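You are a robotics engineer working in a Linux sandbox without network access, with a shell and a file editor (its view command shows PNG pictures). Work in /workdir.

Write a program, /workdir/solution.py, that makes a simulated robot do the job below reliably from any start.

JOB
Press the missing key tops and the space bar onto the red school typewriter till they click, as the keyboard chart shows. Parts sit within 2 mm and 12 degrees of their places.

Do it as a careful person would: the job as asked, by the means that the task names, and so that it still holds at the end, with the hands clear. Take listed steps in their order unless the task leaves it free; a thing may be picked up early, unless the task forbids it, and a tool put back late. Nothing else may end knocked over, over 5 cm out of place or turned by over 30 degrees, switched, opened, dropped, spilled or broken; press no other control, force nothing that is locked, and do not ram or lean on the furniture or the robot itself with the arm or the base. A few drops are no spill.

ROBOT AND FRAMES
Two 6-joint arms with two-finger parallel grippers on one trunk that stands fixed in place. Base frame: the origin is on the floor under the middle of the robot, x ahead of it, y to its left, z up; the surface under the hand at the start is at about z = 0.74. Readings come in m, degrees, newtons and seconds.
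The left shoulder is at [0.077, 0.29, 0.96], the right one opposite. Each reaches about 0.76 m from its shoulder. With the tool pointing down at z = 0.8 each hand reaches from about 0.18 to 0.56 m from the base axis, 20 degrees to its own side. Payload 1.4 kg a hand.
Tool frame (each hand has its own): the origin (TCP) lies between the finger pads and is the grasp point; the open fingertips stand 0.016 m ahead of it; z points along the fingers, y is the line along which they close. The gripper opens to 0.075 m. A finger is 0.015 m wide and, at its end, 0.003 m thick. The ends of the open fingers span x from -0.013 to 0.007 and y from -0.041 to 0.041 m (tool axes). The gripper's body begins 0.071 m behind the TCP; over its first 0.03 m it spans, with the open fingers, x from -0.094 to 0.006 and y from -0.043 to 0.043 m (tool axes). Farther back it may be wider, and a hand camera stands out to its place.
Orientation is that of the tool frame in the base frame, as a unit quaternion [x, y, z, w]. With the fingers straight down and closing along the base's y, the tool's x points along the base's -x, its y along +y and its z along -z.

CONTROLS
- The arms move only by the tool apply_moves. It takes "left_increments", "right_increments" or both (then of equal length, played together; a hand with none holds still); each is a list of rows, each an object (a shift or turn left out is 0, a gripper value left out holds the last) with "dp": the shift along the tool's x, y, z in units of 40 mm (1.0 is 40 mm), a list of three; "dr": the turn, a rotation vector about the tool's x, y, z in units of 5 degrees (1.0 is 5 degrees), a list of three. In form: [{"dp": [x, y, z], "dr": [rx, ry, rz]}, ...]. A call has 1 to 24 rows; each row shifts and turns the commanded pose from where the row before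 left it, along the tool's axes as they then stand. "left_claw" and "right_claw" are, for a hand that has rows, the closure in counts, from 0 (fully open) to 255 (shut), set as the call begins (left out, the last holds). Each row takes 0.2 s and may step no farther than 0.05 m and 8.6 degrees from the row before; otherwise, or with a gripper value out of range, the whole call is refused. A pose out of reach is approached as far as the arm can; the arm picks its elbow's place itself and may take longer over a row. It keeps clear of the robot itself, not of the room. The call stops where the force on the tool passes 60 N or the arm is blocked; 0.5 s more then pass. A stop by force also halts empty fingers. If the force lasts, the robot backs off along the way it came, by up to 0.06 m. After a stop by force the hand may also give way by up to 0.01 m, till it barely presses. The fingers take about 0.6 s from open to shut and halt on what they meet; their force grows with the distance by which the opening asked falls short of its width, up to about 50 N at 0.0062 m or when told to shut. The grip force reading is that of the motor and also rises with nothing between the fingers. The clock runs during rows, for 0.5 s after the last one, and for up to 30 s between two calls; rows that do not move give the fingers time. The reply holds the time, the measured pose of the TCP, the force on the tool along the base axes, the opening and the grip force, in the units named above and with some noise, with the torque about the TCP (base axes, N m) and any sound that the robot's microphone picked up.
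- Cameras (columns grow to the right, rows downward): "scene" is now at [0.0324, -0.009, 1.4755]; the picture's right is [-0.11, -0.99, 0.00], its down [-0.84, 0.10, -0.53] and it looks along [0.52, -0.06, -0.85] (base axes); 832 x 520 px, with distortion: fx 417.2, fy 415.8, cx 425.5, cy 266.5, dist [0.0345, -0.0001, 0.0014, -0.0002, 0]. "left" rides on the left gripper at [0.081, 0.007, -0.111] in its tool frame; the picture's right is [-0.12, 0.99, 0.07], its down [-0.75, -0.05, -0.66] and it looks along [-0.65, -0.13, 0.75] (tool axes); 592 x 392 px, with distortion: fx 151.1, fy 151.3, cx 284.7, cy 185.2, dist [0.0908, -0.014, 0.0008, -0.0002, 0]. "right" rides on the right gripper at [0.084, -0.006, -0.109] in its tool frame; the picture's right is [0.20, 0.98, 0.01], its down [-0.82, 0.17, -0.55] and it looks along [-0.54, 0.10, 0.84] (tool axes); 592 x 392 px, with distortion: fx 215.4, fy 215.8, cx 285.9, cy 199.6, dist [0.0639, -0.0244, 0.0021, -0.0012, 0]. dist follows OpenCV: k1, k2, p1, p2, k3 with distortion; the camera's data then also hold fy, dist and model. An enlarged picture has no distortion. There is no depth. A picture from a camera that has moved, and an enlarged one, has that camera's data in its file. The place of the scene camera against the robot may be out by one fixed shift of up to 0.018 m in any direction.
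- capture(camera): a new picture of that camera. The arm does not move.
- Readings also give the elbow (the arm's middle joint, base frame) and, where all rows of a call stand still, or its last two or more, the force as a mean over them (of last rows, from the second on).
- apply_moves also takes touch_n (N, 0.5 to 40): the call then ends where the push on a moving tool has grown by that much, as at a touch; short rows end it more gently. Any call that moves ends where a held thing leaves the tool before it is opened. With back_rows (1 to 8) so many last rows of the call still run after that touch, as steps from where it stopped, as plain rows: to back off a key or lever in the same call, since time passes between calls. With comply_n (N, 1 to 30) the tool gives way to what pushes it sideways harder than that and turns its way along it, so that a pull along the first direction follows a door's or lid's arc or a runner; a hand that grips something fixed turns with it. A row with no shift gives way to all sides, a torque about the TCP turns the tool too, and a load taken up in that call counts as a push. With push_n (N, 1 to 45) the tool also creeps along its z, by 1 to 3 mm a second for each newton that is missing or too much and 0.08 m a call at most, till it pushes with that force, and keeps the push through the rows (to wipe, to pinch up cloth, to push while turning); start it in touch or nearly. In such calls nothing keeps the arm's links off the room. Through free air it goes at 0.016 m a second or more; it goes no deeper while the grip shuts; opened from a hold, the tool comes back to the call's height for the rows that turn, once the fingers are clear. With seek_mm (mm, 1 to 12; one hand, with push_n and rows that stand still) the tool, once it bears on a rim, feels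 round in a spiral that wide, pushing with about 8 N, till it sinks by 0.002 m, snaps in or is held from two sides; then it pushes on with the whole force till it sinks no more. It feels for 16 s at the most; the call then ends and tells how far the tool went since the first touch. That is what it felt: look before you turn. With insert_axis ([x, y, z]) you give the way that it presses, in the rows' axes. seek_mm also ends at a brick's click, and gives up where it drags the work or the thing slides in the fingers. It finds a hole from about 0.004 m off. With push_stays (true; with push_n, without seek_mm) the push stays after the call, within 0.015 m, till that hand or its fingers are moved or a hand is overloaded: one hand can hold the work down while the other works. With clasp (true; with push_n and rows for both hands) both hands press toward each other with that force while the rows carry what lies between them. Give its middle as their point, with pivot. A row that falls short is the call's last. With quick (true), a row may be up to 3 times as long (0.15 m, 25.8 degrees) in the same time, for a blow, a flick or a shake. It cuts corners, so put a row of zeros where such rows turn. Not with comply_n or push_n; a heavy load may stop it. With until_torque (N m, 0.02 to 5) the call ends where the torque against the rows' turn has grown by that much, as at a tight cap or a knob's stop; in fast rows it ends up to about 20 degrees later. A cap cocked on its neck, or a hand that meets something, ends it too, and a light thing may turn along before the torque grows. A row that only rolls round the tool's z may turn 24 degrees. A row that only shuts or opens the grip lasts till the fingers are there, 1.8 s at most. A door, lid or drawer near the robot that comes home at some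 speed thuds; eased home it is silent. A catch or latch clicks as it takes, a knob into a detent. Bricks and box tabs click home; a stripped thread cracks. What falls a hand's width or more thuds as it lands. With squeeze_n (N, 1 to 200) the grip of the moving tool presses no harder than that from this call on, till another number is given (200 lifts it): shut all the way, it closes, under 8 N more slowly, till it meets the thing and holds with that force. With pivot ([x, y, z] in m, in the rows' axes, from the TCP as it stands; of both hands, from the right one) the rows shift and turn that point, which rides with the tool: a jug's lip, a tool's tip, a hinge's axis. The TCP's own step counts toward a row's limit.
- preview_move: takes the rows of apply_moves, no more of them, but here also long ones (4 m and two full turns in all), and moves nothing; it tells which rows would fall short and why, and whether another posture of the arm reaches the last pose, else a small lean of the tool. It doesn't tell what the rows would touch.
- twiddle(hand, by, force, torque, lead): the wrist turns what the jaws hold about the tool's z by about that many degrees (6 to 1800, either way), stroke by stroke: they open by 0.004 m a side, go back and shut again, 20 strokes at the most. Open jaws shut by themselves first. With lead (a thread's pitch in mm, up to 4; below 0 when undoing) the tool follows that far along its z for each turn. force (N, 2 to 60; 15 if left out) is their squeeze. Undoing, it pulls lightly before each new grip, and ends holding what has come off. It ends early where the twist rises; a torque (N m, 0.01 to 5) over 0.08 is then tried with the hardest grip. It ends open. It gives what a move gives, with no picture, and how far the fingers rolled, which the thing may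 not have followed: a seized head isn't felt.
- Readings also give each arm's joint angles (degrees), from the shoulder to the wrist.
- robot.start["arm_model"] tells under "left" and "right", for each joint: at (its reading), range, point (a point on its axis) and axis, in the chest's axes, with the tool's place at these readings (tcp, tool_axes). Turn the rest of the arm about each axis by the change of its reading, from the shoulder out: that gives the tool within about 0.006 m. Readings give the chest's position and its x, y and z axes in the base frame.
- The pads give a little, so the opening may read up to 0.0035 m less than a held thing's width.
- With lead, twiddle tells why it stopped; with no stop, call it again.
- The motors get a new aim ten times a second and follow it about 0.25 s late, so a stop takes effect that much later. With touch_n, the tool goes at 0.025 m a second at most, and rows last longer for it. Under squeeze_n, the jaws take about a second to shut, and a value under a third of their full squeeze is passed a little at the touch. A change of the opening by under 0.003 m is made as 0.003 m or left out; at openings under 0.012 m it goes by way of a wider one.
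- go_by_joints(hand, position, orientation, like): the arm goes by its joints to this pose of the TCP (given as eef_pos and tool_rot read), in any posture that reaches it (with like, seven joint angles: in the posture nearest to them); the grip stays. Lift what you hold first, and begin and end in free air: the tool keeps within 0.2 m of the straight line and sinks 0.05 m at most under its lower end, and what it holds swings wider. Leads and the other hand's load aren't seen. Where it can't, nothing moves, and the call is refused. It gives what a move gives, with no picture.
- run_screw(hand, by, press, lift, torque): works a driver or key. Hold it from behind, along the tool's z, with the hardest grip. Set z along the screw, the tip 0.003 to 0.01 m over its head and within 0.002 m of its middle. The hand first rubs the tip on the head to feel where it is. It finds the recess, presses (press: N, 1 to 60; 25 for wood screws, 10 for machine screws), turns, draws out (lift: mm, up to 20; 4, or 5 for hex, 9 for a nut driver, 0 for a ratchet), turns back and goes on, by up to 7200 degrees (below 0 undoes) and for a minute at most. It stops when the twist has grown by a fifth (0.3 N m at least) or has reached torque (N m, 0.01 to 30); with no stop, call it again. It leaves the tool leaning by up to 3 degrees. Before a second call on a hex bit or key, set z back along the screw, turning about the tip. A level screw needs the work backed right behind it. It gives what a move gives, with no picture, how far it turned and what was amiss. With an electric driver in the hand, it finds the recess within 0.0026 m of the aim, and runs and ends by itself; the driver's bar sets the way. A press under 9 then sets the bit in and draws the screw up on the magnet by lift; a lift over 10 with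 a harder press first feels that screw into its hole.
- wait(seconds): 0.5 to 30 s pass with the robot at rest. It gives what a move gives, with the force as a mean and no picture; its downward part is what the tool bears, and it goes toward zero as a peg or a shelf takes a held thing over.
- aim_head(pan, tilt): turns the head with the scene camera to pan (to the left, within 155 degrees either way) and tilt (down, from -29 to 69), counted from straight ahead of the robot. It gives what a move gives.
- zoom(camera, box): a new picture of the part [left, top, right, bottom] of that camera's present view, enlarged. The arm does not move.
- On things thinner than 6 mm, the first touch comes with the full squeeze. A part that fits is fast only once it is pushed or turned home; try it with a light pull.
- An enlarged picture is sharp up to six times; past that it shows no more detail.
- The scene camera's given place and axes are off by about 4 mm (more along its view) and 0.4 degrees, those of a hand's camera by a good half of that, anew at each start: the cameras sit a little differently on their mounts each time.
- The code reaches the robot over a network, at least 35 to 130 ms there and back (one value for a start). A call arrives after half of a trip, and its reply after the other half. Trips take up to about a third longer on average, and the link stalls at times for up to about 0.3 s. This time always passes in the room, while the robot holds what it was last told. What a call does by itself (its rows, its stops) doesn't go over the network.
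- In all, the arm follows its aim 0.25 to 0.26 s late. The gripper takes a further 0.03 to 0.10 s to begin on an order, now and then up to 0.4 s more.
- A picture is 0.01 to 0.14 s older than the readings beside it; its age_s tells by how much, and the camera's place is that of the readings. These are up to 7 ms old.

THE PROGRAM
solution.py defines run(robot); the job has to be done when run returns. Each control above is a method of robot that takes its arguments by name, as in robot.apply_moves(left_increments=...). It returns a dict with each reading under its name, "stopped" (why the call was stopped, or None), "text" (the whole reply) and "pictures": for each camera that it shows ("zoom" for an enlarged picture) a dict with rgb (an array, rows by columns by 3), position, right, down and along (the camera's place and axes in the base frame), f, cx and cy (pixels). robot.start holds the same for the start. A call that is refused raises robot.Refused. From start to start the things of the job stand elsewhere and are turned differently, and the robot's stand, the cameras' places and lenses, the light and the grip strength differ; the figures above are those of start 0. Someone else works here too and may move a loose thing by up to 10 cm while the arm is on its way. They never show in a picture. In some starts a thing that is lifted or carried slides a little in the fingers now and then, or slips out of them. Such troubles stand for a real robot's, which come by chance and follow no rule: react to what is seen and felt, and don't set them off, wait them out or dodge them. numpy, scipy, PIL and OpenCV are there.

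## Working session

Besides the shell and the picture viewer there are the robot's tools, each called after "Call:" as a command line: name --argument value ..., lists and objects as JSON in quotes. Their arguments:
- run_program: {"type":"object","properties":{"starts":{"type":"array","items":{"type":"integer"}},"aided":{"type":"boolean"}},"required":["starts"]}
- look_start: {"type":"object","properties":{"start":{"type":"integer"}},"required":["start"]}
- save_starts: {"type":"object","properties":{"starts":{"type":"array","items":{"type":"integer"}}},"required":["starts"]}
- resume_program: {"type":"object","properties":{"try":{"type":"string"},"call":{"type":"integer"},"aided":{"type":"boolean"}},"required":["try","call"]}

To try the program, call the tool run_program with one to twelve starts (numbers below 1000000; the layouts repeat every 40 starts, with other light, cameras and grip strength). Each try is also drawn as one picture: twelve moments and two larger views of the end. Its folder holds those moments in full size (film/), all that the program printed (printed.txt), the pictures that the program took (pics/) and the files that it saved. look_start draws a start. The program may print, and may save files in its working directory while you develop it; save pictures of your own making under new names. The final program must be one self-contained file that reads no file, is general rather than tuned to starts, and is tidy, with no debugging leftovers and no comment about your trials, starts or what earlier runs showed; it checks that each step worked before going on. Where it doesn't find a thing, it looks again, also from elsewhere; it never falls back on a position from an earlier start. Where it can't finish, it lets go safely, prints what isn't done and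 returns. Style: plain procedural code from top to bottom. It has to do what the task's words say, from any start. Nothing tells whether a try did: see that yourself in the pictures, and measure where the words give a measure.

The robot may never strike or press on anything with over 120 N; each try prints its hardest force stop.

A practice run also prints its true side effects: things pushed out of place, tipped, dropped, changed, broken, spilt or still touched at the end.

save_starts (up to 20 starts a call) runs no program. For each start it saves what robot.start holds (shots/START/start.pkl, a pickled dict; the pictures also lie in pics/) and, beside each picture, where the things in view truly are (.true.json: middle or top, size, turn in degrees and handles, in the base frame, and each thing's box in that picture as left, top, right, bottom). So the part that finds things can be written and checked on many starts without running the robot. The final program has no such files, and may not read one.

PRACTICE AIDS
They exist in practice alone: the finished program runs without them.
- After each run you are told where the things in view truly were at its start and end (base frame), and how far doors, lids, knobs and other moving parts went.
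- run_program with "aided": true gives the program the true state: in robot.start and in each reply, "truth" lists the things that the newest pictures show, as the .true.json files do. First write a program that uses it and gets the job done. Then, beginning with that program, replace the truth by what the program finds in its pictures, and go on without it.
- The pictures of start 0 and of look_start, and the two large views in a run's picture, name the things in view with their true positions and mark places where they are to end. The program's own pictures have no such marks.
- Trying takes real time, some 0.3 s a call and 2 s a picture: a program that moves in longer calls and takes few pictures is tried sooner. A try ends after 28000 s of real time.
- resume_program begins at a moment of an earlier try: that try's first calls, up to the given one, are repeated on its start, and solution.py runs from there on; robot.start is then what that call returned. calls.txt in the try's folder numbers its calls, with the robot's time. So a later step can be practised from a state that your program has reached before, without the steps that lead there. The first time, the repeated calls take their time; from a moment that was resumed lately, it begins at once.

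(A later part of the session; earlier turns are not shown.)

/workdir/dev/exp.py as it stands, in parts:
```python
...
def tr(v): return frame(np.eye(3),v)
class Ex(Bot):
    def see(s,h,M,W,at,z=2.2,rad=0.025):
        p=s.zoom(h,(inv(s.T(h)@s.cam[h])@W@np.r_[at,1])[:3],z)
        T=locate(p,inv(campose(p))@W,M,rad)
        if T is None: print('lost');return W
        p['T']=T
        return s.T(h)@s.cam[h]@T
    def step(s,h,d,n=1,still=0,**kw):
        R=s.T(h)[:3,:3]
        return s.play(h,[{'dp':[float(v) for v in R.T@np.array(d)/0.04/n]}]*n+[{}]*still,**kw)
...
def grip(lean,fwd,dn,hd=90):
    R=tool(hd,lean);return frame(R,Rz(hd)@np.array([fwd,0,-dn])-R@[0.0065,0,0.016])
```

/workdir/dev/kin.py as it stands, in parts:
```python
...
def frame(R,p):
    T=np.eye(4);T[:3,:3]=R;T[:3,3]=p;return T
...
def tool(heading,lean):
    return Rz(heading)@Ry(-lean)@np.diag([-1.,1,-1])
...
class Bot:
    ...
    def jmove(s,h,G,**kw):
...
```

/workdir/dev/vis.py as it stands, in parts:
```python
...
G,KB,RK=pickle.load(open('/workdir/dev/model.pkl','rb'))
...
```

```bash
cd /workdir && cat dev/ba.py && cat dev/vis.py && cat dev/exp.py && cat solution.py && cat dev/fing.py mos.py
```

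```text
import sys,pickle; sys.path.insert(0,'/workdir/dev');sys.path.insert(0,'/workdir')
from kin import *
from mos import mosaic
from scipy.optimize import least_squares
from scipy.sparse import lil_matrix
def Kof(p): return np.array([[p['f'],0,p['cx']],[0,p['f'],p['cy']],[0,0,1]])
def gray(p):
    if 'g' not in p: p['g']=p['rgb'][...,1].astype(np.float32)
    return p['g']
def proj(p,T,X):
    c=np.asarray(X)@T[:3,:3].T+T[:3,3];return c[...,:2]/c[...,2:]*p['f']+[p['cx'],p['cy']]
def Hof(p,T,c,nx,ny,res):
    S=np.array([[res,0,c[0]-nx*res],[0,-res,c[1]+ny*res],[0,0,c[2]],[0,0,1]])
    return Kof(p)@T[:3]@S
def patch(p,T,c,nx,ny,res,im=None):
    return cv2.warpPerspective(gray(p) if im is None else im,Hof(p,T,c,nx,ny,res),(2*nx+1,2*ny+1),flags=cv2.INTER_CUBIC|cv2.WARP_INVERSE_MAP,borderMode=cv2.BORDER_REPLICATE)
def peak(R):
    _,v,_,(x,y)=cv2.minMaxLoc(R)
    if not(0<x<R.shape[1]-1 and 0<y<R.shape[0]-1): return 0,0,0
    f=lambda a,b,c:0.5*(a-c)/min(a-2*b+c,-1e-9)
    return v,x+f(*R[y,x-1:x+2])-(R.shape[1]-1)/2,y+f(*R[y-1:y+2,x])-(R.shape[0]-1)/2
RES=1e-4
def match(p,T,M,G,rad,k=1,thr=0.7):
    out={}
    H,W=p['rgb'].shape[:2]
    for n,c in M.items():
        g=G[n] if k==1 else cv2.GaussianBlur(G[n],(0,0),k/2)[(G[n].shape[0]//2)%k::k,(G[n].shape[1]//2)%k::k]
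        r=int(rad/RES/k)
        im=patch(p,T,c,g.shape[1]//2+r,g.shape[0]//2+r,RES*k)
        v,dx,dy=peak(cv2.matchTemplate(im,g,cv2.TM_CCOEFF_NORMED))
        X=c+[dx*RES*k,-dy*RES*k,0]
        uv=proj(p,T,X+np.array([[0,0,0],[1,1,0],[1,-1,0],[-1,1,0],[-1,-1,0]])*[G[n].shape[1]*RES/2,G[n].shape[0]*RES/2,0])
        if v>thr and (uv>0).all() and (uv<[W-1,H-1]).all(): out[n]=(uv[0],v)
    return out
def pnp(p,T,M,o,tol):
    ns=list(o)
    if len(ns)<5: return None
    X=np.array([M[n] for n in ns]);U=np.array([o[n][0] for n in ns])
    best=None
    rng=np.random.default_rng(0)
    for i in range(200):
        s=rng.choice(len(ns),3,replace=False)
        _,rv,tv=cv2.solveP3P(X[s],U[s],Kof(p),None,cv2.SOLVEPNP_AP3P)
        for r,t in zip(rv,tv):
            if not np.isfinite(r).all(): continue
            T1=frame(rot(r.ravel()),t.ravel())
            if np.linalg.norm(rotvec(T1[:3,:3]@T[:3,:3].T))>0.25: continue
            e=np.minimum(np.linalg.norm(proj(p,T1,X)-U,axis=1),tol)
            if best is None or e.sum()<best[0]: best=(e.sum(),T1,e<tol)
    if best is None or best[2].sum()<5: return None
    k=best[2];T=best[1]
    s=least_squares(lambda x:(proj(p,frame(rot(x[:3]),x[3:])@T,X[k])-U[k]).ravel(),np.zeros(6),loss='soft_l1')
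    return frame(rot(s.x[:3]),s.x[3:])@T,{n:o[n] for n,a in zip(ns,k) if a},np.abs(s.fun).mean()
def bundle(P,Ts,obs,M):
    ns=list(M);X0=np.array([M[n] for n in ns]);ids=list(Ts)
    def un(x): return X0+x[:X0.size].reshape(-1,3),{i:frame(rot(v[:3]),v[3:])@Ts[i] for i,v in zip(ids,x[X0.size:].reshape(-1,6))}
    idx={i:[ns.index(n) for n in obs[i]] for i in ids};U={i:np.array([v[0] for v in obs[i].values()]) for i in ids}
    def f(x):
        X,T=un(x)
        return np.concatenate([(proj(P[i],T[i],X[idx[i]])-U[i]).ravel() for i in ids]+[x[:X0.size]*30])
    x=np.zeros(X0.size+6*len(ids))
    for it in range(6):
        r=f(x);Jm=np.array([(f(x+1e-6*e)-r)/1e-6 for e in np.eye(len(x))]).T
        w=1/np.sqrt(1+(r/0.5)**2)
        x-=np.linalg.lstsq(Jm*w[:,None],r*w,rcond=None)[0]
    X,T=un(x);print('ba',np.abs(f(x)).mean(),len(ids))
    return dict(zip(ns,X)),T
def retemplate(P,Ts,obs,M,G):
    for n in M:
        acc=0;ws=0
        for i in Ts:
            if n not in obs[i]: continue
            c=Ts[i][:3,:3]@M[n]+Ts[i][:3,3];cs=abs(unit(c)@Ts[i][:3,2]);w=(P[i]['f']/c[2]/5000*cs)**4*obs[i][n][1]**8
            g=patch(P[i],Ts[i],M[n],G[n].shape[1]//2,G[n].shape[0]//2,RES)
            acc=acc+w*g/np.percentile(g,75);ws+=w
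        if ws: G[n]=(acc/ws).astype(np.float32)
if __name__=='__main__':
    M=pickle.load(open('/workdir/dev/m0.pkl','rb'))
    L=[q['pictures']['zoom'] for q in pickle.load(open('/workdir/runs/005_start0/log.pkl','rb'))]
    P=[L[0],L[7],L[8]]+pickle.load(open('/workdir/runs/006_start0/log.pkl','rb'))[:37]
    W=frame(Rz(-87),[0.537,-0.037,0.74])
    size=lambda n:(62,30) if n in('BACK','LOCK','TAB','REL') else (42,42)
    G={n:patch(P[0],inv(campose(P[0]))@W,M[n],*size(n),RES) for n in M}
    Ts={}
    for it in range(4):
        obs={}
        for i,p in enumerate(P):
            T=Ts.pop(i,None)
            if T is None:
                T=inv(campose(p))@W
                s=pnp(p,T,M,match(p,T,M,G,0.025,3,0.6),6)
                if s is None: continue
                T=s[0]
            s=pnp(p,T,M,match(p,T,M,G,0.003,1,0.8),6)
            if s: Ts[i],obs[i]=s[:2]
        M,Ts=bundle(P,Ts,obs,M)
        retemplate(P,Ts,obs,M,G)
    for k in M: print(k,(M[k]*1000).round(2))
    for i in Ts:
        D=Ts[i]@inv(W)@campose(P[i]);print(i,P[i].get('tag'),len(obs[i]),((W@inv(Ts[i]))[:3,3]-P[i]['position']).round(4)*1000,np.degrees(rotvec((W@inv(Ts[i]))[:3,:3]@campose(P[i])[:3,:3].T)).round(1))
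    pickle.dump((M,G,Ts,obs),open('/workdir/dev/m1.pkl','wb'))
    cv2.imwrite('/workdir/tmp/a.png',mosaic([np.clip(g*200,0,255).astype(np.uint8) for g in G.values()],10))
from ba import *
G,KB,RK=pickle.load(open('/workdir/dev/model.pkl','rb'))
def locate(p,T,M,rad=0.025):
    s=pnp(p,T,M,match(p,T,M,G,rad,3,0.6),6)
    for i in range(2): s=s and pnp(p,s[0],M,match(p,s[0],M,G,0.002,1,0.8),2)
    return s and s[0]
from vis import *
np.set_printoptions(suppress=True,linewidth=200)
def tr(v): return frame(np.eye(3),v)
class Ex(Bot):
    def see(s,h,M,W,at,z=2.2,rad=0.025):
        p=s.zoom(h,(inv(s.T(h)@s.cam[h])@W@np.r_[at,1])[:3],z)
        T=locate(p,inv(campose(p))@W,M,rad)
        if T is None: print('lost');return W
        p['T']=T
        return s.T(h)@s.cam[h]@T
    def step(s,h,d,n=1,still=0,**kw):
        R=s.T(h)[:3,:3]
        return s.play(h,[{'dp':[float(v) for v in R.T@np.array(d)/0.04/n]}]*n+[{}]*still,**kw)
    def servo(s,h,M,W,goal,at,tol=0.0006,n=6):
        for i in range(n):
            s.lin(h,W@goal,0.01)
            W=s.see(h,M,W,at)
            E=inv(W)@s.T(h);e=(E-goal)[:3,3]
            print('   servo',(e*1000).round(2),np.degrees(rotvec(E[:3,:3]@goal[:3,:3].T)).round(1))
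            if np.abs(e[:2]).max()<tol and abs(e[2])<2*tol: break
        return W
    def held(s,h,n,H,show=True):
        "H: key in tool"
        p=s.zoom(h,(inv(s.cam[h])@H)[:3,3],6)
        g=G[n];ny,nx=np.array(g.shape)//2
        o=match(p,inv(s.cam[h])@H,{n:np.zeros(3)},G,0.008,1,0.4)
        if not o: print('no key');return H
        c=(inv(s.cam[h])@H)[:3,3];c=inv(Kof(p))@np.r_[o[n][0],1]*c[2]
        H=frame(H[:3,:3],(s.cam[h]@np.r_[c,1])[:3])
        nz=lambda a:((a-a.mean())/a.std()).ravel()
        bp=lambda a:nz(cv2.GaussianBlur(a,(0,0),2)-cv2.GaussianBlur(a,(0,0),10))
        gb=bp(g)
        D=lambda x:frame(rot(x[2:]*[0.1,0,0]),np.r_[x[:2],0]/1000)
        f=lambda x:bp(patch(p,inv(s.cam[h])@H@D(x),np.zeros(3),nx,ny,RES))-gb
        x=np.zeros(3)
        for i in range(8):
            Jm=np.array([(f(x+e*0.1)-f(x-e*0.1))/0.2 for e in np.eye(3)]).T
            x-=np.linalg.solve(Jm.T@Jm+0.1*np.eye(3),Jm.T@f(x))
        s.pitch=round(float(np.degrees(x[2]*0.1)),1)
        if show: print('   held ray',(H[:3,3]*1000).round(2),'pitch',s.pitch,'ncc',round(1-(f(x)**2).mean()/2,3))
        return H
STEM={n:np.array([-80.2+18.13*i,-87.15,48.45])/1000 for i,n in enumerate('ASDFGHJKL')}
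STEM.update({n:np.array([-74.15+18.5*i,-105.3,39.45])/1000 for i,n in enumerate('ZXCVBNM')})
def grasp(lean,d,xt=0.002,hd=90):
    R=tool(hd,lean);return frame(R,np.array([0,0,-d])-R@[xt,0,0.016])
claw=lambda w:int(round(255*(1-w/0.075)))

def grip(lean,fwd,dn,hd=90):
    R=tool(hd,lean);return frame(R,Rz(hd)@np.array([fwd,0,-dn])-R@[0.0065,0,0.016])
import sys,pickle; sys.path.insert(0,'/workdir/dev')
from exp import *
def run(robot):
    b=Ex(robot);h='right'
    W=frame(Rz(-87),[0.537,-0.037,0.74]);R=frame(Rz(-87),[0.424,-0.302,0.7655]);M=dict(RK[h])
    b.jmove('left',frame(tool(0,20),[0.3,0.45,0.98]))
    g=grip(15,0,0)
    b.jmove(h,W@tr([0.005,-0.125,0.10])@g,right_claw=255)
    W=b.see(h,KB,W,[0,-0.07,0.05])
    W=b.servo(h,KB,W,tr([0.005,-0.128,0.05])@g,[0,-0.07,0.05],0.002)
    b.lin(h,W@tr([0.005,-0.128,0.018])@g,0.008,touch_n=8)
    for i in range(9):
        b.step(h,[-0.012,0,0],2,still=2);W=b.see(h,KB,W,[0,-0.07,0.05]);print(b.r['right_force'],b.r['right_eef_pos'],W[:3,3].round(4),(inv(W)@b.T(h)@[0.0065,0,0.016,1]).round(4))
    b.step(h,[0.01,0,0],2)
    b.step(h,[0,0,0.1],5)
    b.jmove(h,R@tr([0,-0.02,0.06])@g)
    R=b.see(h,M,R,[0,-0.02,0],1.5)
    R=b.servo(h,M,R,tr([0.024,-0.065,0.0])@g,[0,-0.02,0],0.002)
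    b.step(h,[0,0,-0.022],4)
    for i in range(7):
        b.step(h,[-0.012,0,0],2,still=2);R=b.see(h,M,R,[0,-0.02,0]);print(b.r['right_force'],b.r['right_eef_pos'],R[:3,3].round(4),(inv(R)@b.T(h)@[0.0065,0,0.016,1]).round(4))
    b.step(h,[0,0,0.1],5)
from vis import *
A=pickle.load(open('/workdir/runs/007_start0/log.pkl','rb'))
def plane(p,T,o,eu,ev,n=150,m=150,res=1e-4,g=0.6):
    S=np.c_[np.r_[eu,0]*res,-np.r_[ev,0]*res,np.r_[o-np.array(eu)*n*res+np.array(ev)*m*res,1]]
    im=cv2.warpPerspective(p['rgb'][...,::-1].copy(),Kof(p)@T[:3]@S,(2*n+1,2*m+1),flags=cv2.INTER_CUBIC|cv2.WARP_INVERSE_MAP)
    im=(255*(im/255.)**g).astype(np.uint8)
    im[m%50::50,::5]=(0,255,0);im[::5,n%50::50]=(0,255,0);im[m,::2]=(0,0,255);im[::2,n]=(0,0,255)
    return im
if __name__=='__main__':
    ims=[]
    for p in A:
        if p['tag'][0]=='finger' and p['tag'][1] in(0,160,255):
            h=p['cam'];T=inv(campose(p))@pose(p['r'],h);w=p['r'][h+'_width']
            for s in((-1,1) if w else (0,)): ims.append(plane(p,T,np.array([0.005,s*w/2,0.016]),[0,1,0],[0,0,1],res=1e-4))
    p=A[-3];ims.append(plane(p,inv(campose(p))@pose(p['r'],'left'),np.array([0,-0.009,0.0]),[1,0,0],[0,0,1],res=2e-4))
    cv2.imwrite('/workdir/tmp/a.png',mosaic(ims,5))
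import sys,cv2,numpy as np
def mosaic(ims,cols,w=None,labels=None):
    if w: ims=[cv2.resize(i,(w,int(i.shape[0]*w/i.shape[1])),interpolation=cv2.INTER_AREA) for i in ims]
    H=max(i.shape[0] for i in ims);W=max(i.shape[1] for i in ims)
    rows=(len(ims)+cols-1)//cols
    M=np.zeros((rows*H,cols*W,3),np.uint8)
    for k,i in enumerate(ims):
        if i.ndim==2: i=cv2.cvtColor(i,cv2.COLOR_GRAY2BGR)
        i=i.copy()
        if labels: cv2.putText(i,str(labels[k]),(4,16),0,0.55,(0,255,255),1,cv2.LINE_AA)
        M[k//cols*H:k//cols*H+i.shape[0],k%cols*W:k%cols*W+i.shape[1]]=i
    return M
if __name__=='__main__':
    out,cols,w=sys.argv[1],int(sys.argv[2]),int(sys.argv[3])
    fs=sys.argv[4:]
    cv2.imwrite(out,mosaic([cv2.imread(f) for f in fs],cols,w or None,[f[-28:] for f in fs]))
```

View /workdir/start0/pics/000_scene.png

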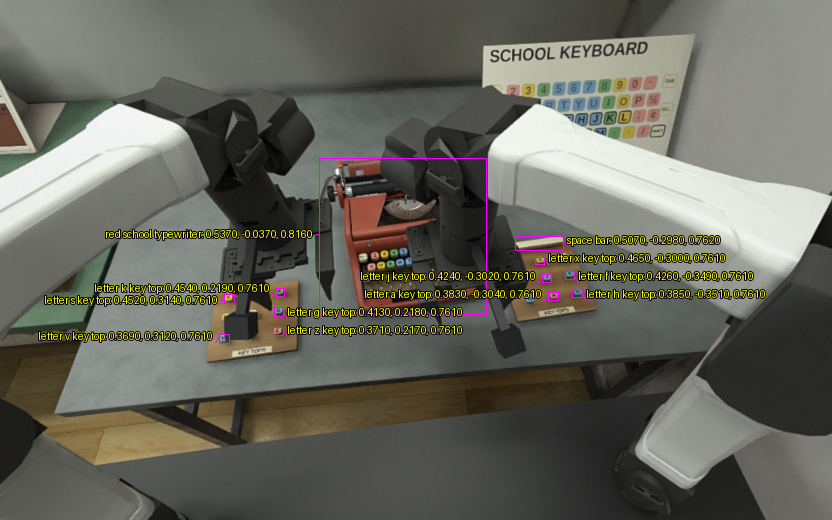

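View /workdir/runs/011_start0/film.png

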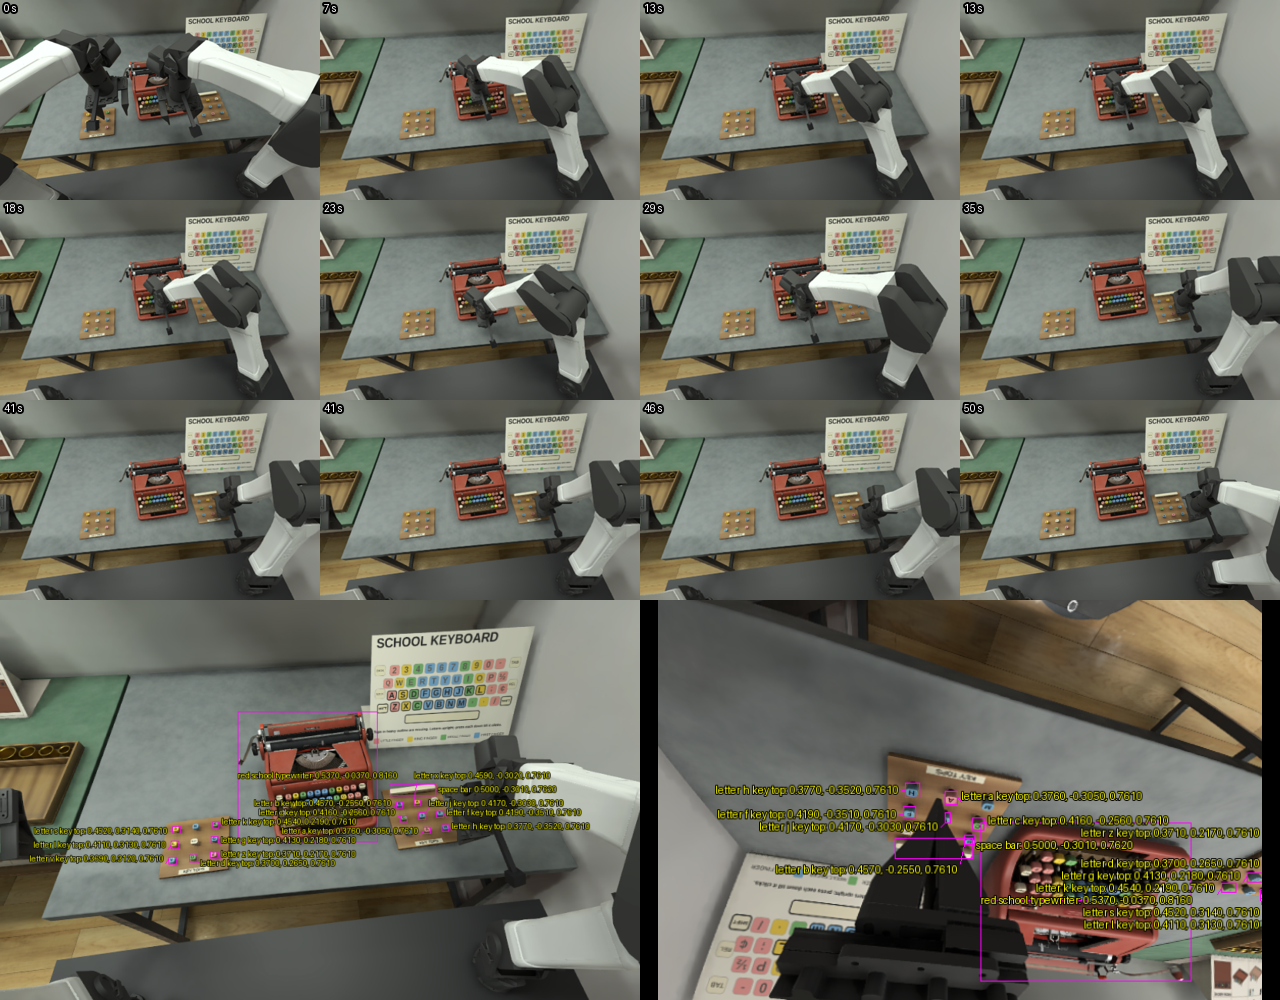

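```bash
cd /workdir && python3 mos.py tmp/a.png 4 480 shots/{3,8,10,14,15,16,17,19,20,21,24,27,33,37,34,32}/pics/000_scene.png; cat shots/0/pics/000_scene.true.json | head -c 2500; ls shots/0/pics runs/011_start0/film runs/005_start0/pics | head -80
```

```text
{"time_s": 0.0, "things": [{"name": "red school typewriter", "centre": [0.537, -0.037, 0.816], "size": [0.35, 0.288, 0.151], "yaw": -87.0, "tilt": 0, "foot_top_z": [0.74, 0.891], "box": [319, 158, 486, 314]}, {"name": "space bar", "centre": [0.507, -0.298, 0.762], "size": [0.125, 0.015, 0.011], "yaw": -87.0, "tilt": 0, "foot_top_z": [0.756, 0.767], "box": [515, 236, 563, 250]}, {"name": "letter a key top", "centre": [0.383, -0.304, 0.761], "size": [0.014, 0.013, 0.01], "yaw": -87.0, "tilt": 0, "foot_top_z": [0.756, 0.766], "box": [548, 292, 558, 300]}, {"name": "letter s key top", "centre": [0.452, 0.314, 0.761], "size": [0.014, 0.013, 0.01], "yaw": -89.0, "tilt": 0, "foot_top_z": [0.756, 0.766], "box": [224, 294, 234, 303]}, {"name": "letter d key top", "centre": [0.37, 0.265, 0.761], "size": [0.014, 0.013, 0.01], "yaw": -89.0, "tilt": 0, "foot_top_z": [0.756, 0.766]}, {"name": "letter f key top", "centre": [0.426, -0.349, 0.761], "size": [0.014, 0.013, 0.01], "yaw": -87.0, "tilt": 0, "foot_top_z": [0.756, 0.766], "box": [565, 271, 574, 279]}, {"name": "letter g key top", "centre": [0.413, 0.218, 0.761], "size": [0.014, 0.013, 0.01], "yaw": -89.0, "tilt": 0, "foot_top_z": [0.756, 0.766], "box": [274, 307, 283, 316]}, {"name": "letter h key top", "centre": [0.385, -0.351, 0.761], "size": [0.014, 0.013, 0.01], "yaw": -87.0, "tilt": 0, "foot_top_z": [0.756, 0.766], "box": [572, 289, 582, 297]}, {"name": "letter j key top", "centre": [0.424, -0.302, 0.761], "size": [0.014, 0.013, 0.01], "yaw": -87.0, "tilt": 0, "foot_top_z":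 [0.756, 0.766], "box": [542, 274, 551, 282]}, {"name": "letter k key top", "centre": [0.454, 0.219, 0.761], "size": [0.014, 0.013, 0.01], "yaw": -89.0, "tilt": 0, "foot_top_z": [0.756, 0.766], "box": [276, 288, 284, 296]}, {"name": "letter l key top", "centre": [0.411, 0.313, 0.761], "size": [0.014, 0.013, 0.01], "yaw": -89.0, "tilt": 0, "foot_top_z": [0.756, 0.766]}, {"name": "letter z key top", "centre": [0.371, 0.217, 0.761], "size": [0.014, 0.013, 0.01], "yaw": -89.0, "tilt": 0, "foot_top_z": [0.756, 0.766], "box": [273, 327, 283, 335]}, {"name": "letter x key top", "centre": [0.465, -0.3, 0.761], "size": [0.014, 0.013, 0.01], "yaw": -87.0, "tilt": 0, "foot_top_z": [0.756, 0.766], "box": [535, 257, 544, 264]}, {"name": "letter c key top", "centre": [0.422, -0.255, 0.761], "size": [0.014, 0.013, 0.01], "yaw": -87.0, "tilt": 0, "foot_top_z": [0.756, 0.766]}, {"name": "letter v key top", "centre": [0.369, 0.312, 0.761], "size": [0.014, 0runs/005_start0/pics:
000_left.json
000_left.png
000_right.json
000_right.png
000_scene.json
000_scene.png
004_scene.json
004_scene.png
005_zoom.json
005_zoom.png
006_zoom.json
006_zoom.png
007_zoom.json
007_zoom.png
008_zoom.json
008_zoom.png
010_right.json
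010_right.png
011_zoom.json
011_zoom.png
013_zoom.json
013_zoom.png
017_right.json
017_right.png
018_zoom.json
018_zoom.png
020_right.json
020_right.png
021_zoom.json
021_zoom.png
022_zoom.json
022_zoom.png

runs/011_start0/film:
00_0s.png
01_7s.png
02_13s.png
03_13s.png
04_18s.png
05_23s.png
06_29s.png
07_35s.png
08_41s.png
09_41s.png
10_46s.png
11_50s.png

shots/0/pics:
000_left.json
000_left.png
000_left.true.json
000_right.json
000_right.png
000_right.true.json
000_scene.json
000_scene.png
000_scene.true.json
```

View /workdir/tmp/a.png

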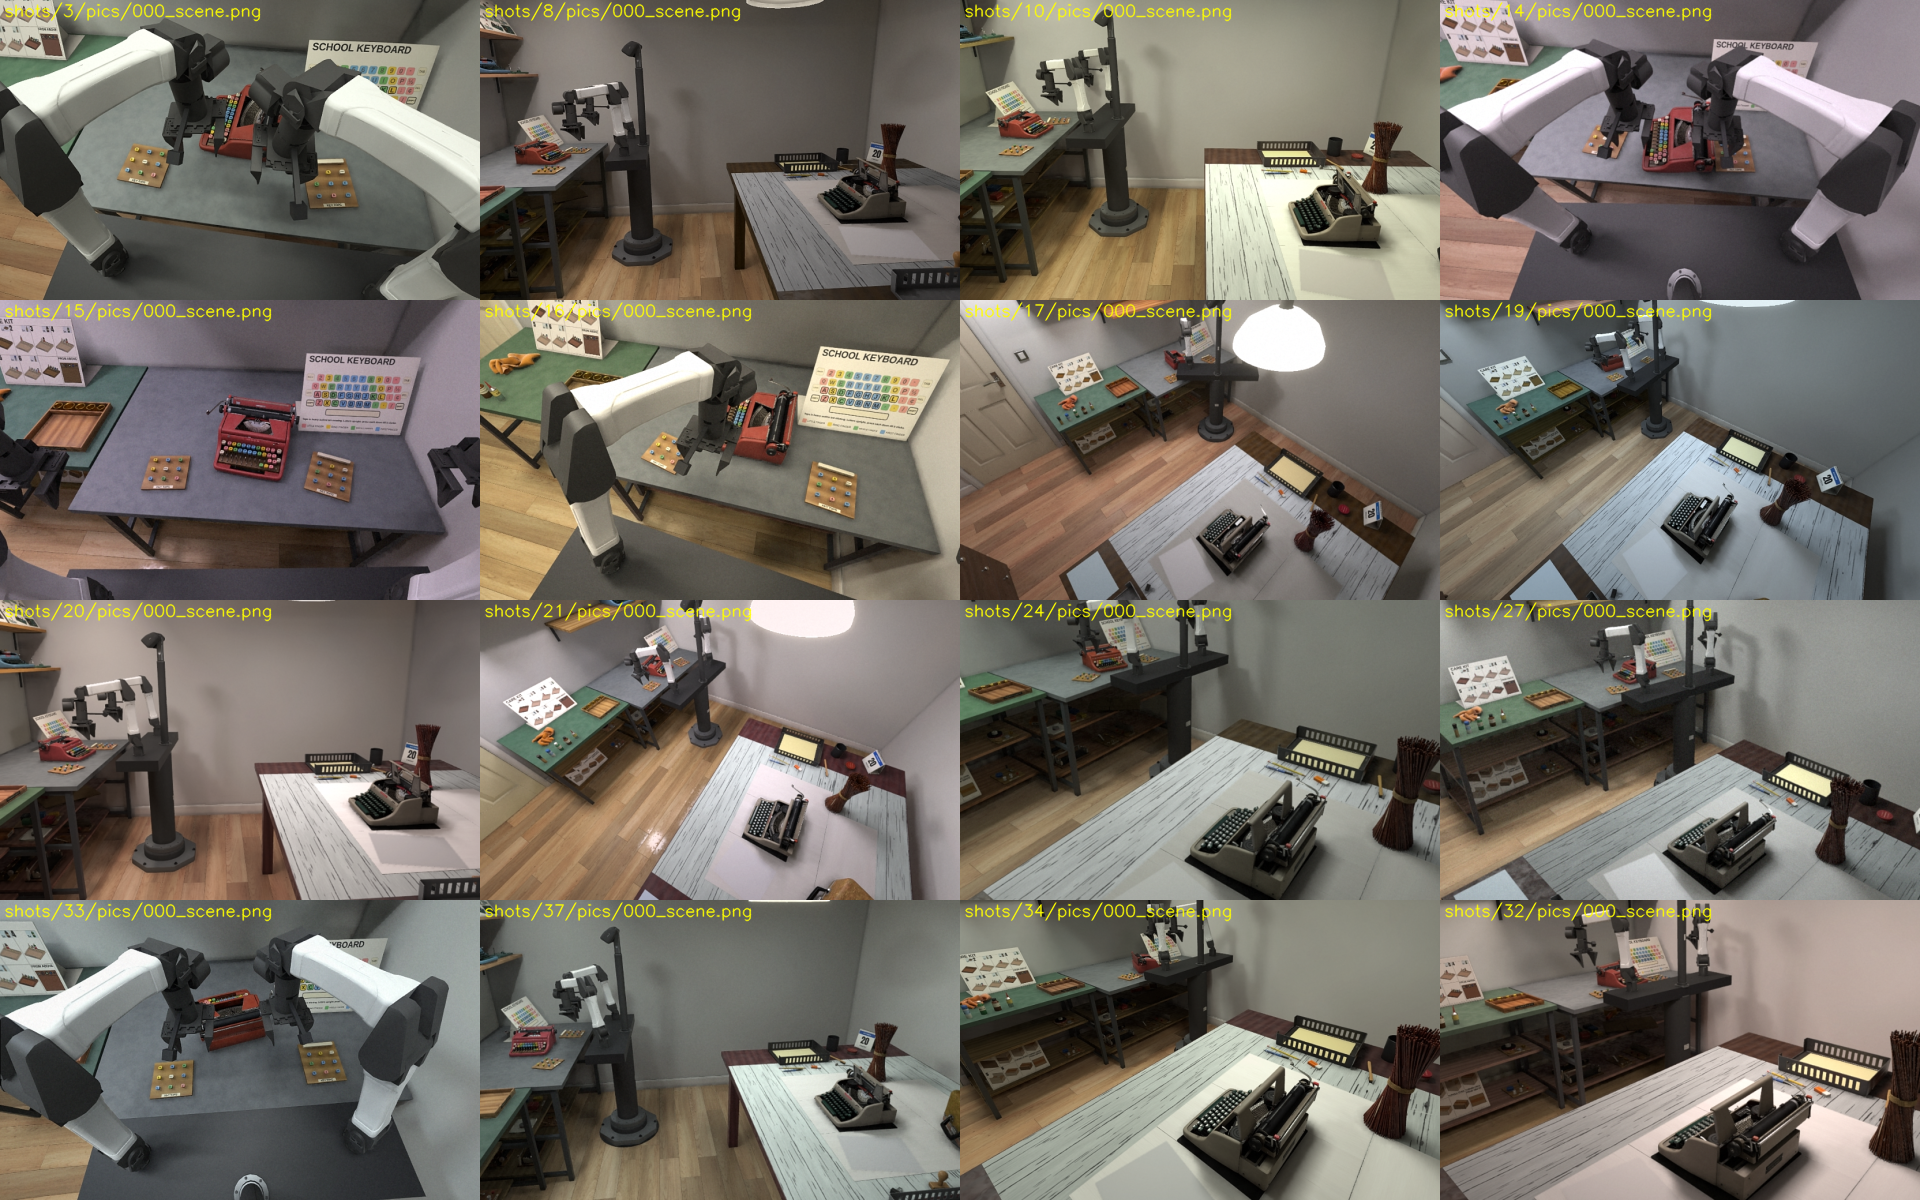

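```bash
cd /workdir && cat > solution.py <<'E'
import sys,pickle; sys.path.insert(0,'/workdir/dev')
from exp import *
def run(robot):
    b=Ex(robot);h='left'
    W=frame(Rz(-87),[0.537,-0.037,0.74])
    b.jmove('right',frame(tool(0,20),[0.3,-0.45,0.98]))
    g=grip(20,0,0,70)
    b.jmove(h,W@tr([-0.16,-0.10,0.12])@g,left_claw=255)
    W=b.see(h,KB,W,[-0.03,-0.07,0.05])
    b.lin(h,W@tr([-0.155,-0.10,0.04])@g,0.008,touch_n=8)
    W=b.see(h,KB,W,[-0.03,-0.07,0.05])
    b.lin(h,W@tr([-0.155,-0.10,0.012])@g,0.008,touch_n=8)
    for i in range(12):
        b.step(h,[0,-0.012,0],2,still=2);q=robot.capture(camera='scene')
        t=q['truth'][0];print(b.r['left_force'],b.r['left_eef_pos'],t['centre'],t['yaw'])
        if np.linalg.norm(b.r['left_force'])>40: break
    b.step(h,[0,0.03,0],2)
    b.step(h,[0,0,0.15],5)
E
```

```text
(no output)
```

Call:
run_program --starts '[0]' --aided true

```text
start 0: the program ran to its end; ended at 36 s after 32 calls; force stops 0; side effects: none; picture: runs/012_start0/film.png
truly, at the start (base frame, m): red school typewriter middle [0.537, -0.037, 0.816], turned -87.0 degrees; space bar middle [0.507, -0.298, 0.762], turned -87.0 degrees; letter a key top middle [0.383, -0.304, 0.761], turned -87.0 degrees; letter s key top middle [0.452, 0.314, 0.761], turned -89.0 degrees; letter d key top middle [0.37, 0.265, 0.761], turned -89.0 degrees; letter f key top middle [0.426, -0.349, 0.761], turned -87.0 degrees; letter g key top middle [0.413, 0.218, 0.761], turned -89.0 degrees; letter h key top middle [0.385, -0.351, 0.761], turned -87.0 degrees; letter j key top middle [0.424, -0.302, 0.761], turned -87.0 degrees; letter k key top middle [0.454, 0.219, 0.761], turned -89.0 degrees; letter l key top middle [0.411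, 0.313, 0.761], turned -89.0 degrees; letter z key top middle [0.371, 0.217, 0.761], turned -89.0 degrees; letter x key top middle [0.465, -0.3, 0.761], turned -87.0 degrees; letter c key top middle [0.422, -0.255, 0.761], turned -87.0 degrees; letter v key top middle [0.369, 0.312, 0.761], turned -89.0 degrees; letter b key top middle [0.463, -0.252, 0.761], turned -87.0 degrees
truly, at the end (base frame, m): red school typewriter middle [0.543, -0.071, 0.816], turned -76.0 degrees; space bar middle [0.509, -0.322, 0.762], turned -91.0 degrees; letter a key top middle [0.385, -0.319, 0.761], turned -92.0 degrees; letter s key top middle [0.452, 0.314, 0.761], turned -89.0 degrees; letter d key top middle [0.37, 0.265, 0.761], turned -89.0 degrees; letter f key top middle [0.425, -0.367, 0.761], turned -92.0 degrees; letter g key top middle [0.413, 0.218, 0.761], turned -89.0 degrees; letter h key top middle [0.383, -0.366, 0.761], turned -92.0 degrees; letter j key top middle [0.426, -0.32, 0.761], turned -92.0 degrees; letter k key top middle [0.454, 0.219, 0.761], turned -89.0 degrees; letter l key top middle [0.411, 0.313, 0.761], turned -89.0 degrees; letter z key top middle [0.371, 0.217, 0.761], turned -89.0 degrees; letter x key top middle [0.467, -0.321, 0.761], turned -92.0 degrees; letter c key top middle [0.427, -0.272, 0.761], turned -92.0 degrees; letter v key top middle [0.369, 0.312, 0.761], turned -89.0 degrees; letter b key top middle [0.468, -0.274, 0.761], turned -92.0 degrees
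lost
[-0.6, 1.5, -0.2] [0.4266, 0.108, 0.7669] [0.537, -0.037, 0.816] -87.0
[-1.6, 0.6, 1.4] [0.4276, 0.0955, 0.767] [0.537, -0.037, 0.816] -87.0
[-1.6, 2.0, -0.5] [0.4269, 0.0866, 0.7673] [0.537, -0.037, 0.816] -87.0
[-1.2, 6.8, 2.5] [0.4263, 0.0853, 0.7685] [0.537, -0.037, 0.816] -87.0
[-0.5, 9.1, 3.0] [0.4261, 0.0842, 0.7697] [0.537, -0.037, 0.816] -87.0
[-1.1, 9.3, 1.9] [0.4242, 0.0807, 0.7714] [0.537, -0.039, 0.816] -86.0
[-2.1, 10.3, 6.4] [0.4209, 0.0734, 0.7739] [0.538, -0.042, 0.816] -85.0
[-2.8, 11.9, 8.0] [0.4189, 0.0666, 0.7759] [0.538, -0.046, 0.816] -84.0
[-2.2, 10.7, 8.2] [0.4167, 0.0559, 0.7777] [0.539, -0.052, 0.816] -82.0
[-1.9, 10.3, 5.4] [0.4136, 0.0452, 0.7789] [0.54, -0.058, 0.816] -80.0
[-3.2, 10.6, 2.9] [0.4108, 0.034, 0.7797] [0.542, -0.064, 0.816] -78.0
[-4.4, 9.9, 3.1] [0.4094, 0.0216, 0.7814] [0.543, -0.071, 0.816] -76.0
```

```bash
cd /workdir && python3 - <<'E'
s=open('solution.py').read()
s=s.replace("for i in range(12):\n        b.step(h,[0,-0.012,0],2,still=2)","for i in range(11):\n        b.step(h,[0.003*max(0,i-3),-0.027,0],3,still=1)")
open('solution.py','w').write(s)
E
```

```text
(no output)
```

Call:
run_program --starts '[0]' --aided true

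```text
start 0: the program ran to its end; ended at 32 s after 30 calls; force stops 0; side effects: none; picture: runs/013_start0/film.png
truly, at the start (base frame, m): red school typewriter middle [0.537, -0.037, 0.816], turned -87.0 degrees; space bar middle [0.507, -0.298, 0.762], turned -87.0 degrees; letter a key top middle [0.383, -0.304, 0.761], turned -87.0 degrees; letter s key top middle [0.452, 0.314, 0.761], turned -89.0 degrees; letter d key top middle [0.37, 0.265, 0.761], turned -89.0 degrees; letter f key top middle [0.426, -0.349, 0.761], turned -87.0 degrees; letter g key top middle [0.413, 0.218, 0.761], turned -89.0 degrees; letter h key top middle [0.385, -0.351, 0.761], turned -87.0 degrees; letter j key top middle [0.424, -0.302, 0.761], turned -87.0 degrees; letter k key top middle [0.454, 0.219, 0.761], turned -89.0 degrees; letter l key top middle [0.411, 0.313, 0.761], turned -89.0 degrees; letter z key top middle [0.371, 0.217, 0.761], turned -89.0 degrees; letter x key top middle [0.465, -0.3, 0.761], turned -87.0 degrees; letter c key top middle [0.422, -0.255, 0.761], turned -87.0 degrees; letter v key top middle [0.369, 0.312, 0.761], turned -89.0 degrees; letter b key top middle [0.463, -0.252, 0.761], turned -87.0 degrees
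truly, at the end (base frame, m): red school typewriter middle [0.559, -0.094, 0.816], turned -67.0 degrees; space bar middle [0.509, -0.359, 0.762], turned -100.0 degrees; letter a key top middle [0.387, -0.337, 0.761], turned -100.0 degrees; letter s key top middle [0.452, 0.314, 0.761], turned -89.0 degrees; letter d key top middle [0.37, 0.265, 0.761], turned -89.0 degrees; letter f key top middle [0.419, -0.391, 0.761], turned -100.0 degrees; letter g key top middle [0.413, 0.218, 0.761], turned -89.0 degrees; letter h key top middle [0.378, -0.384, 0.761], turned -100.0 degrees; letter j key top middle [0.427, -0.345, 0.761], turned -100.0 degrees; letter k key top middle [0.454, 0.219, 0.761], turned -89.0 degrees; letter l key top middle [0.411, 0.313, 0.761], turned -89.0 degrees; letter z key top middle [0.371, 0.217, 0.761], turned -89.0 degrees; letter x key top middle [0.467, -0.351, 0.761], turned -100.0 degrees; letter c key top middle [0.435, -0.298, 0.761], turned -100.0 degrees; letter v key top middle [0.369, 0.312, 0.761], turned -89.0 degrees; letter b key top middle [0.476, -0.305, 0.761], turned -100.0 degrees
lost
[-1.0, 0.8, -0.1] [0.4269, 0.0938, 0.7652] [0.537, -0.037, 0.816] -87.0
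[-1.8, 7.3, 5.7] [0.4262, 0.0854, 0.7672] [0.537, -0.037, 0.816] -87.0
[-2.1, 11.4, 7.6] [0.4221, 0.0767, 0.7715] [0.538, -0.041, 0.816] -86.0
[-3.9, 9.5, 6.2] [0.4174, 0.0489, 0.7743] [0.544, -0.057, 0.816] -80.0
[-4.0, 10.6, 5.1] [0.4146, 0.031, 0.778] [0.545, -0.066, 0.816] -77.0
[-4.8, 10.5, 2.3] [0.4125, 0.0057, 0.7819] [0.549, -0.08, 0.816] -72.0
[-5.3, 6.6, 8.9] [0.4175, -0.0256, 0.7902] [0.558, -0.092, 0.816] -68.0
   ! {'left hand out of reach, approached as far as the arm can': "row 2 (row 2: the arm can't take that pose from this posture; short by 0.006 m and 0.0 degrees)"}
[-3.5, 7.8, 2.5] [0.4277, -0.0418, 0.7912] [0.559, -0.094, 0.816] -67.0
   ! {'left hand out of reach, approached as far as the arm can': "row 1 (row 1: the arm can't take that pose from this posture; short by 0.011 m and 0.0 degrees)"}
[-4.6, 7.2, 3.8] [0.4276, -0.0416, 0.7912] [0.559, -0.094, 0.816] -67.0
   ! {'left hand out of reach, approached as far as the arm can': "row 1 (row 1: the arm can't take that pose from this posture; short by 0.011 m and 0.0 degrees)"}
[-3.9, 7.9, 4.1] [0.4276, -0.0416, 0.7912] [0.559, -0.094, 0.816] -67.0
   ! {'left hand out of reach, approached as far as the arm can': "row 1 (row 1: the arm can't take that pose from this posture; short by 0.011 m and 0.0 degrees)"}
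[-3.2, 8.3, 4.1] [0.4276, -0.0416, 0.7912] [0.559, -0.094, 0.816] -67.0
   ! {'left hand out of reach, approached as far as the arm can': "row 4 (row 4: the arm can't take that pose from this posture; short by 0.007 m and 0.0 degrees)"}
```

View /workdir/runs/013_start0/film.png

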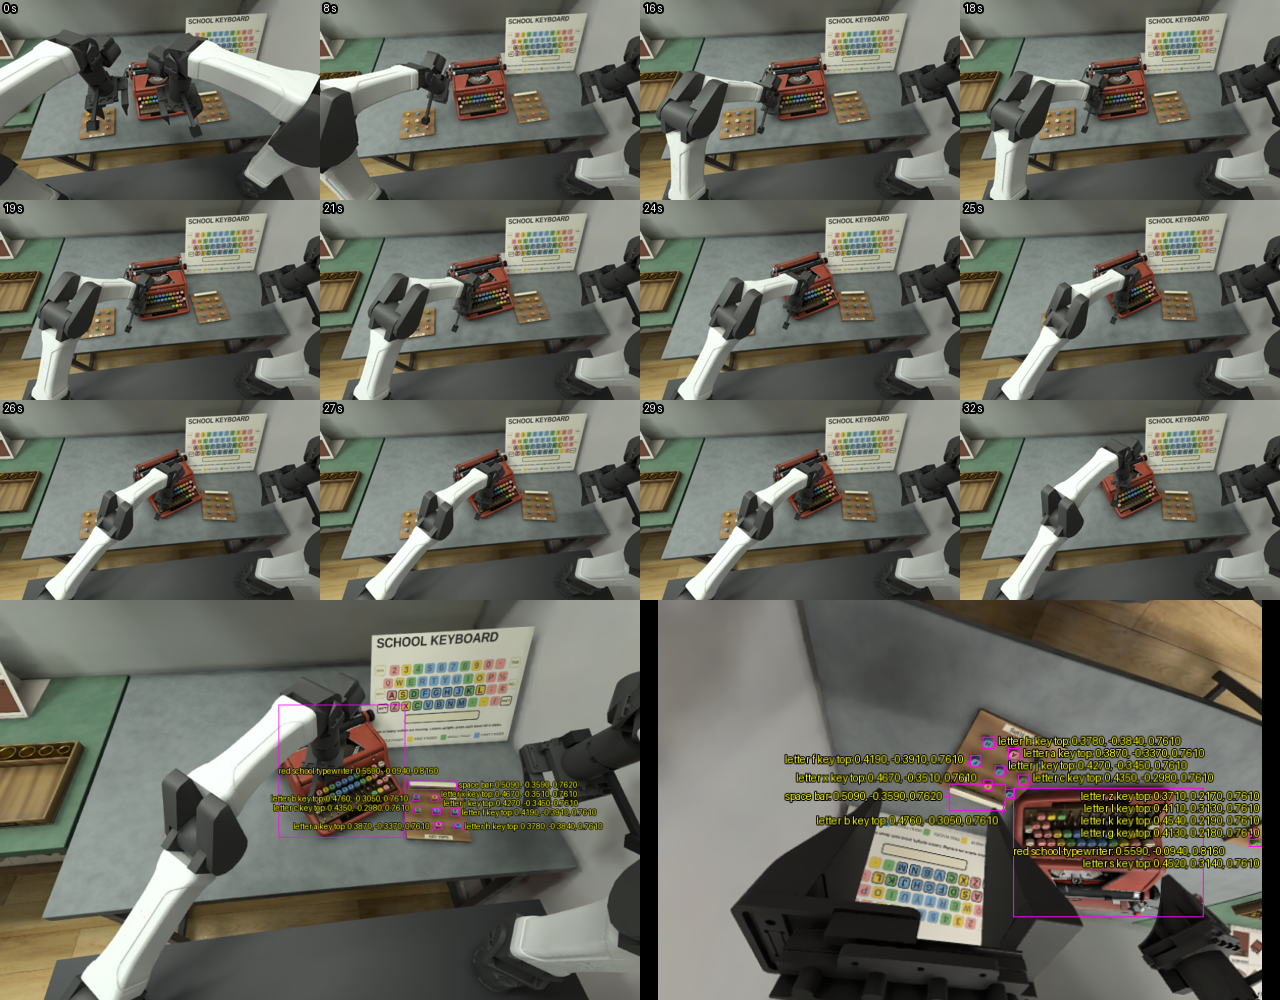

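```bash
cd /workdir && ls runs/005_start0/pics/*.png runs/002_start1/pics; python3 mos.py tmp/a.png 3 660 runs/005_start0/pics/{005,006,007,008,011,013}_zoom.png runs/005_start0/pics/{010,017,020}_right.png
```

```text
runs/005_start0/pics/000_left.png
runs/005_start0/pics/000_right.png
runs/005_start0/pics/000_scene.png
runs/005_start0/pics/004_scene.png
runs/005_start0/pics/005_zoom.png
runs/005_start0/pics/006_zoom.png
runs/005_start0/pics/007_zoom.png
runs/005_start0/pics/008_zoom.png
runs/005_start0/pics/010_right.png
runs/005_start0/pics/011_zoom.png
runs/005_start0/pics/013_zoom.png
runs/005_start0/pics/017_right.png
runs/005_start0/pics/018_zoom.png
runs/005_start0/pics/020_right.png
runs/005_start0/pics/021_zoom.png
runs/005_start0/pics/022_zoom.png

runs/002_start1/pics:
000_left.json
000_left.png
000_right.json
000_right.png
000_scene.json
000_scene.png
```

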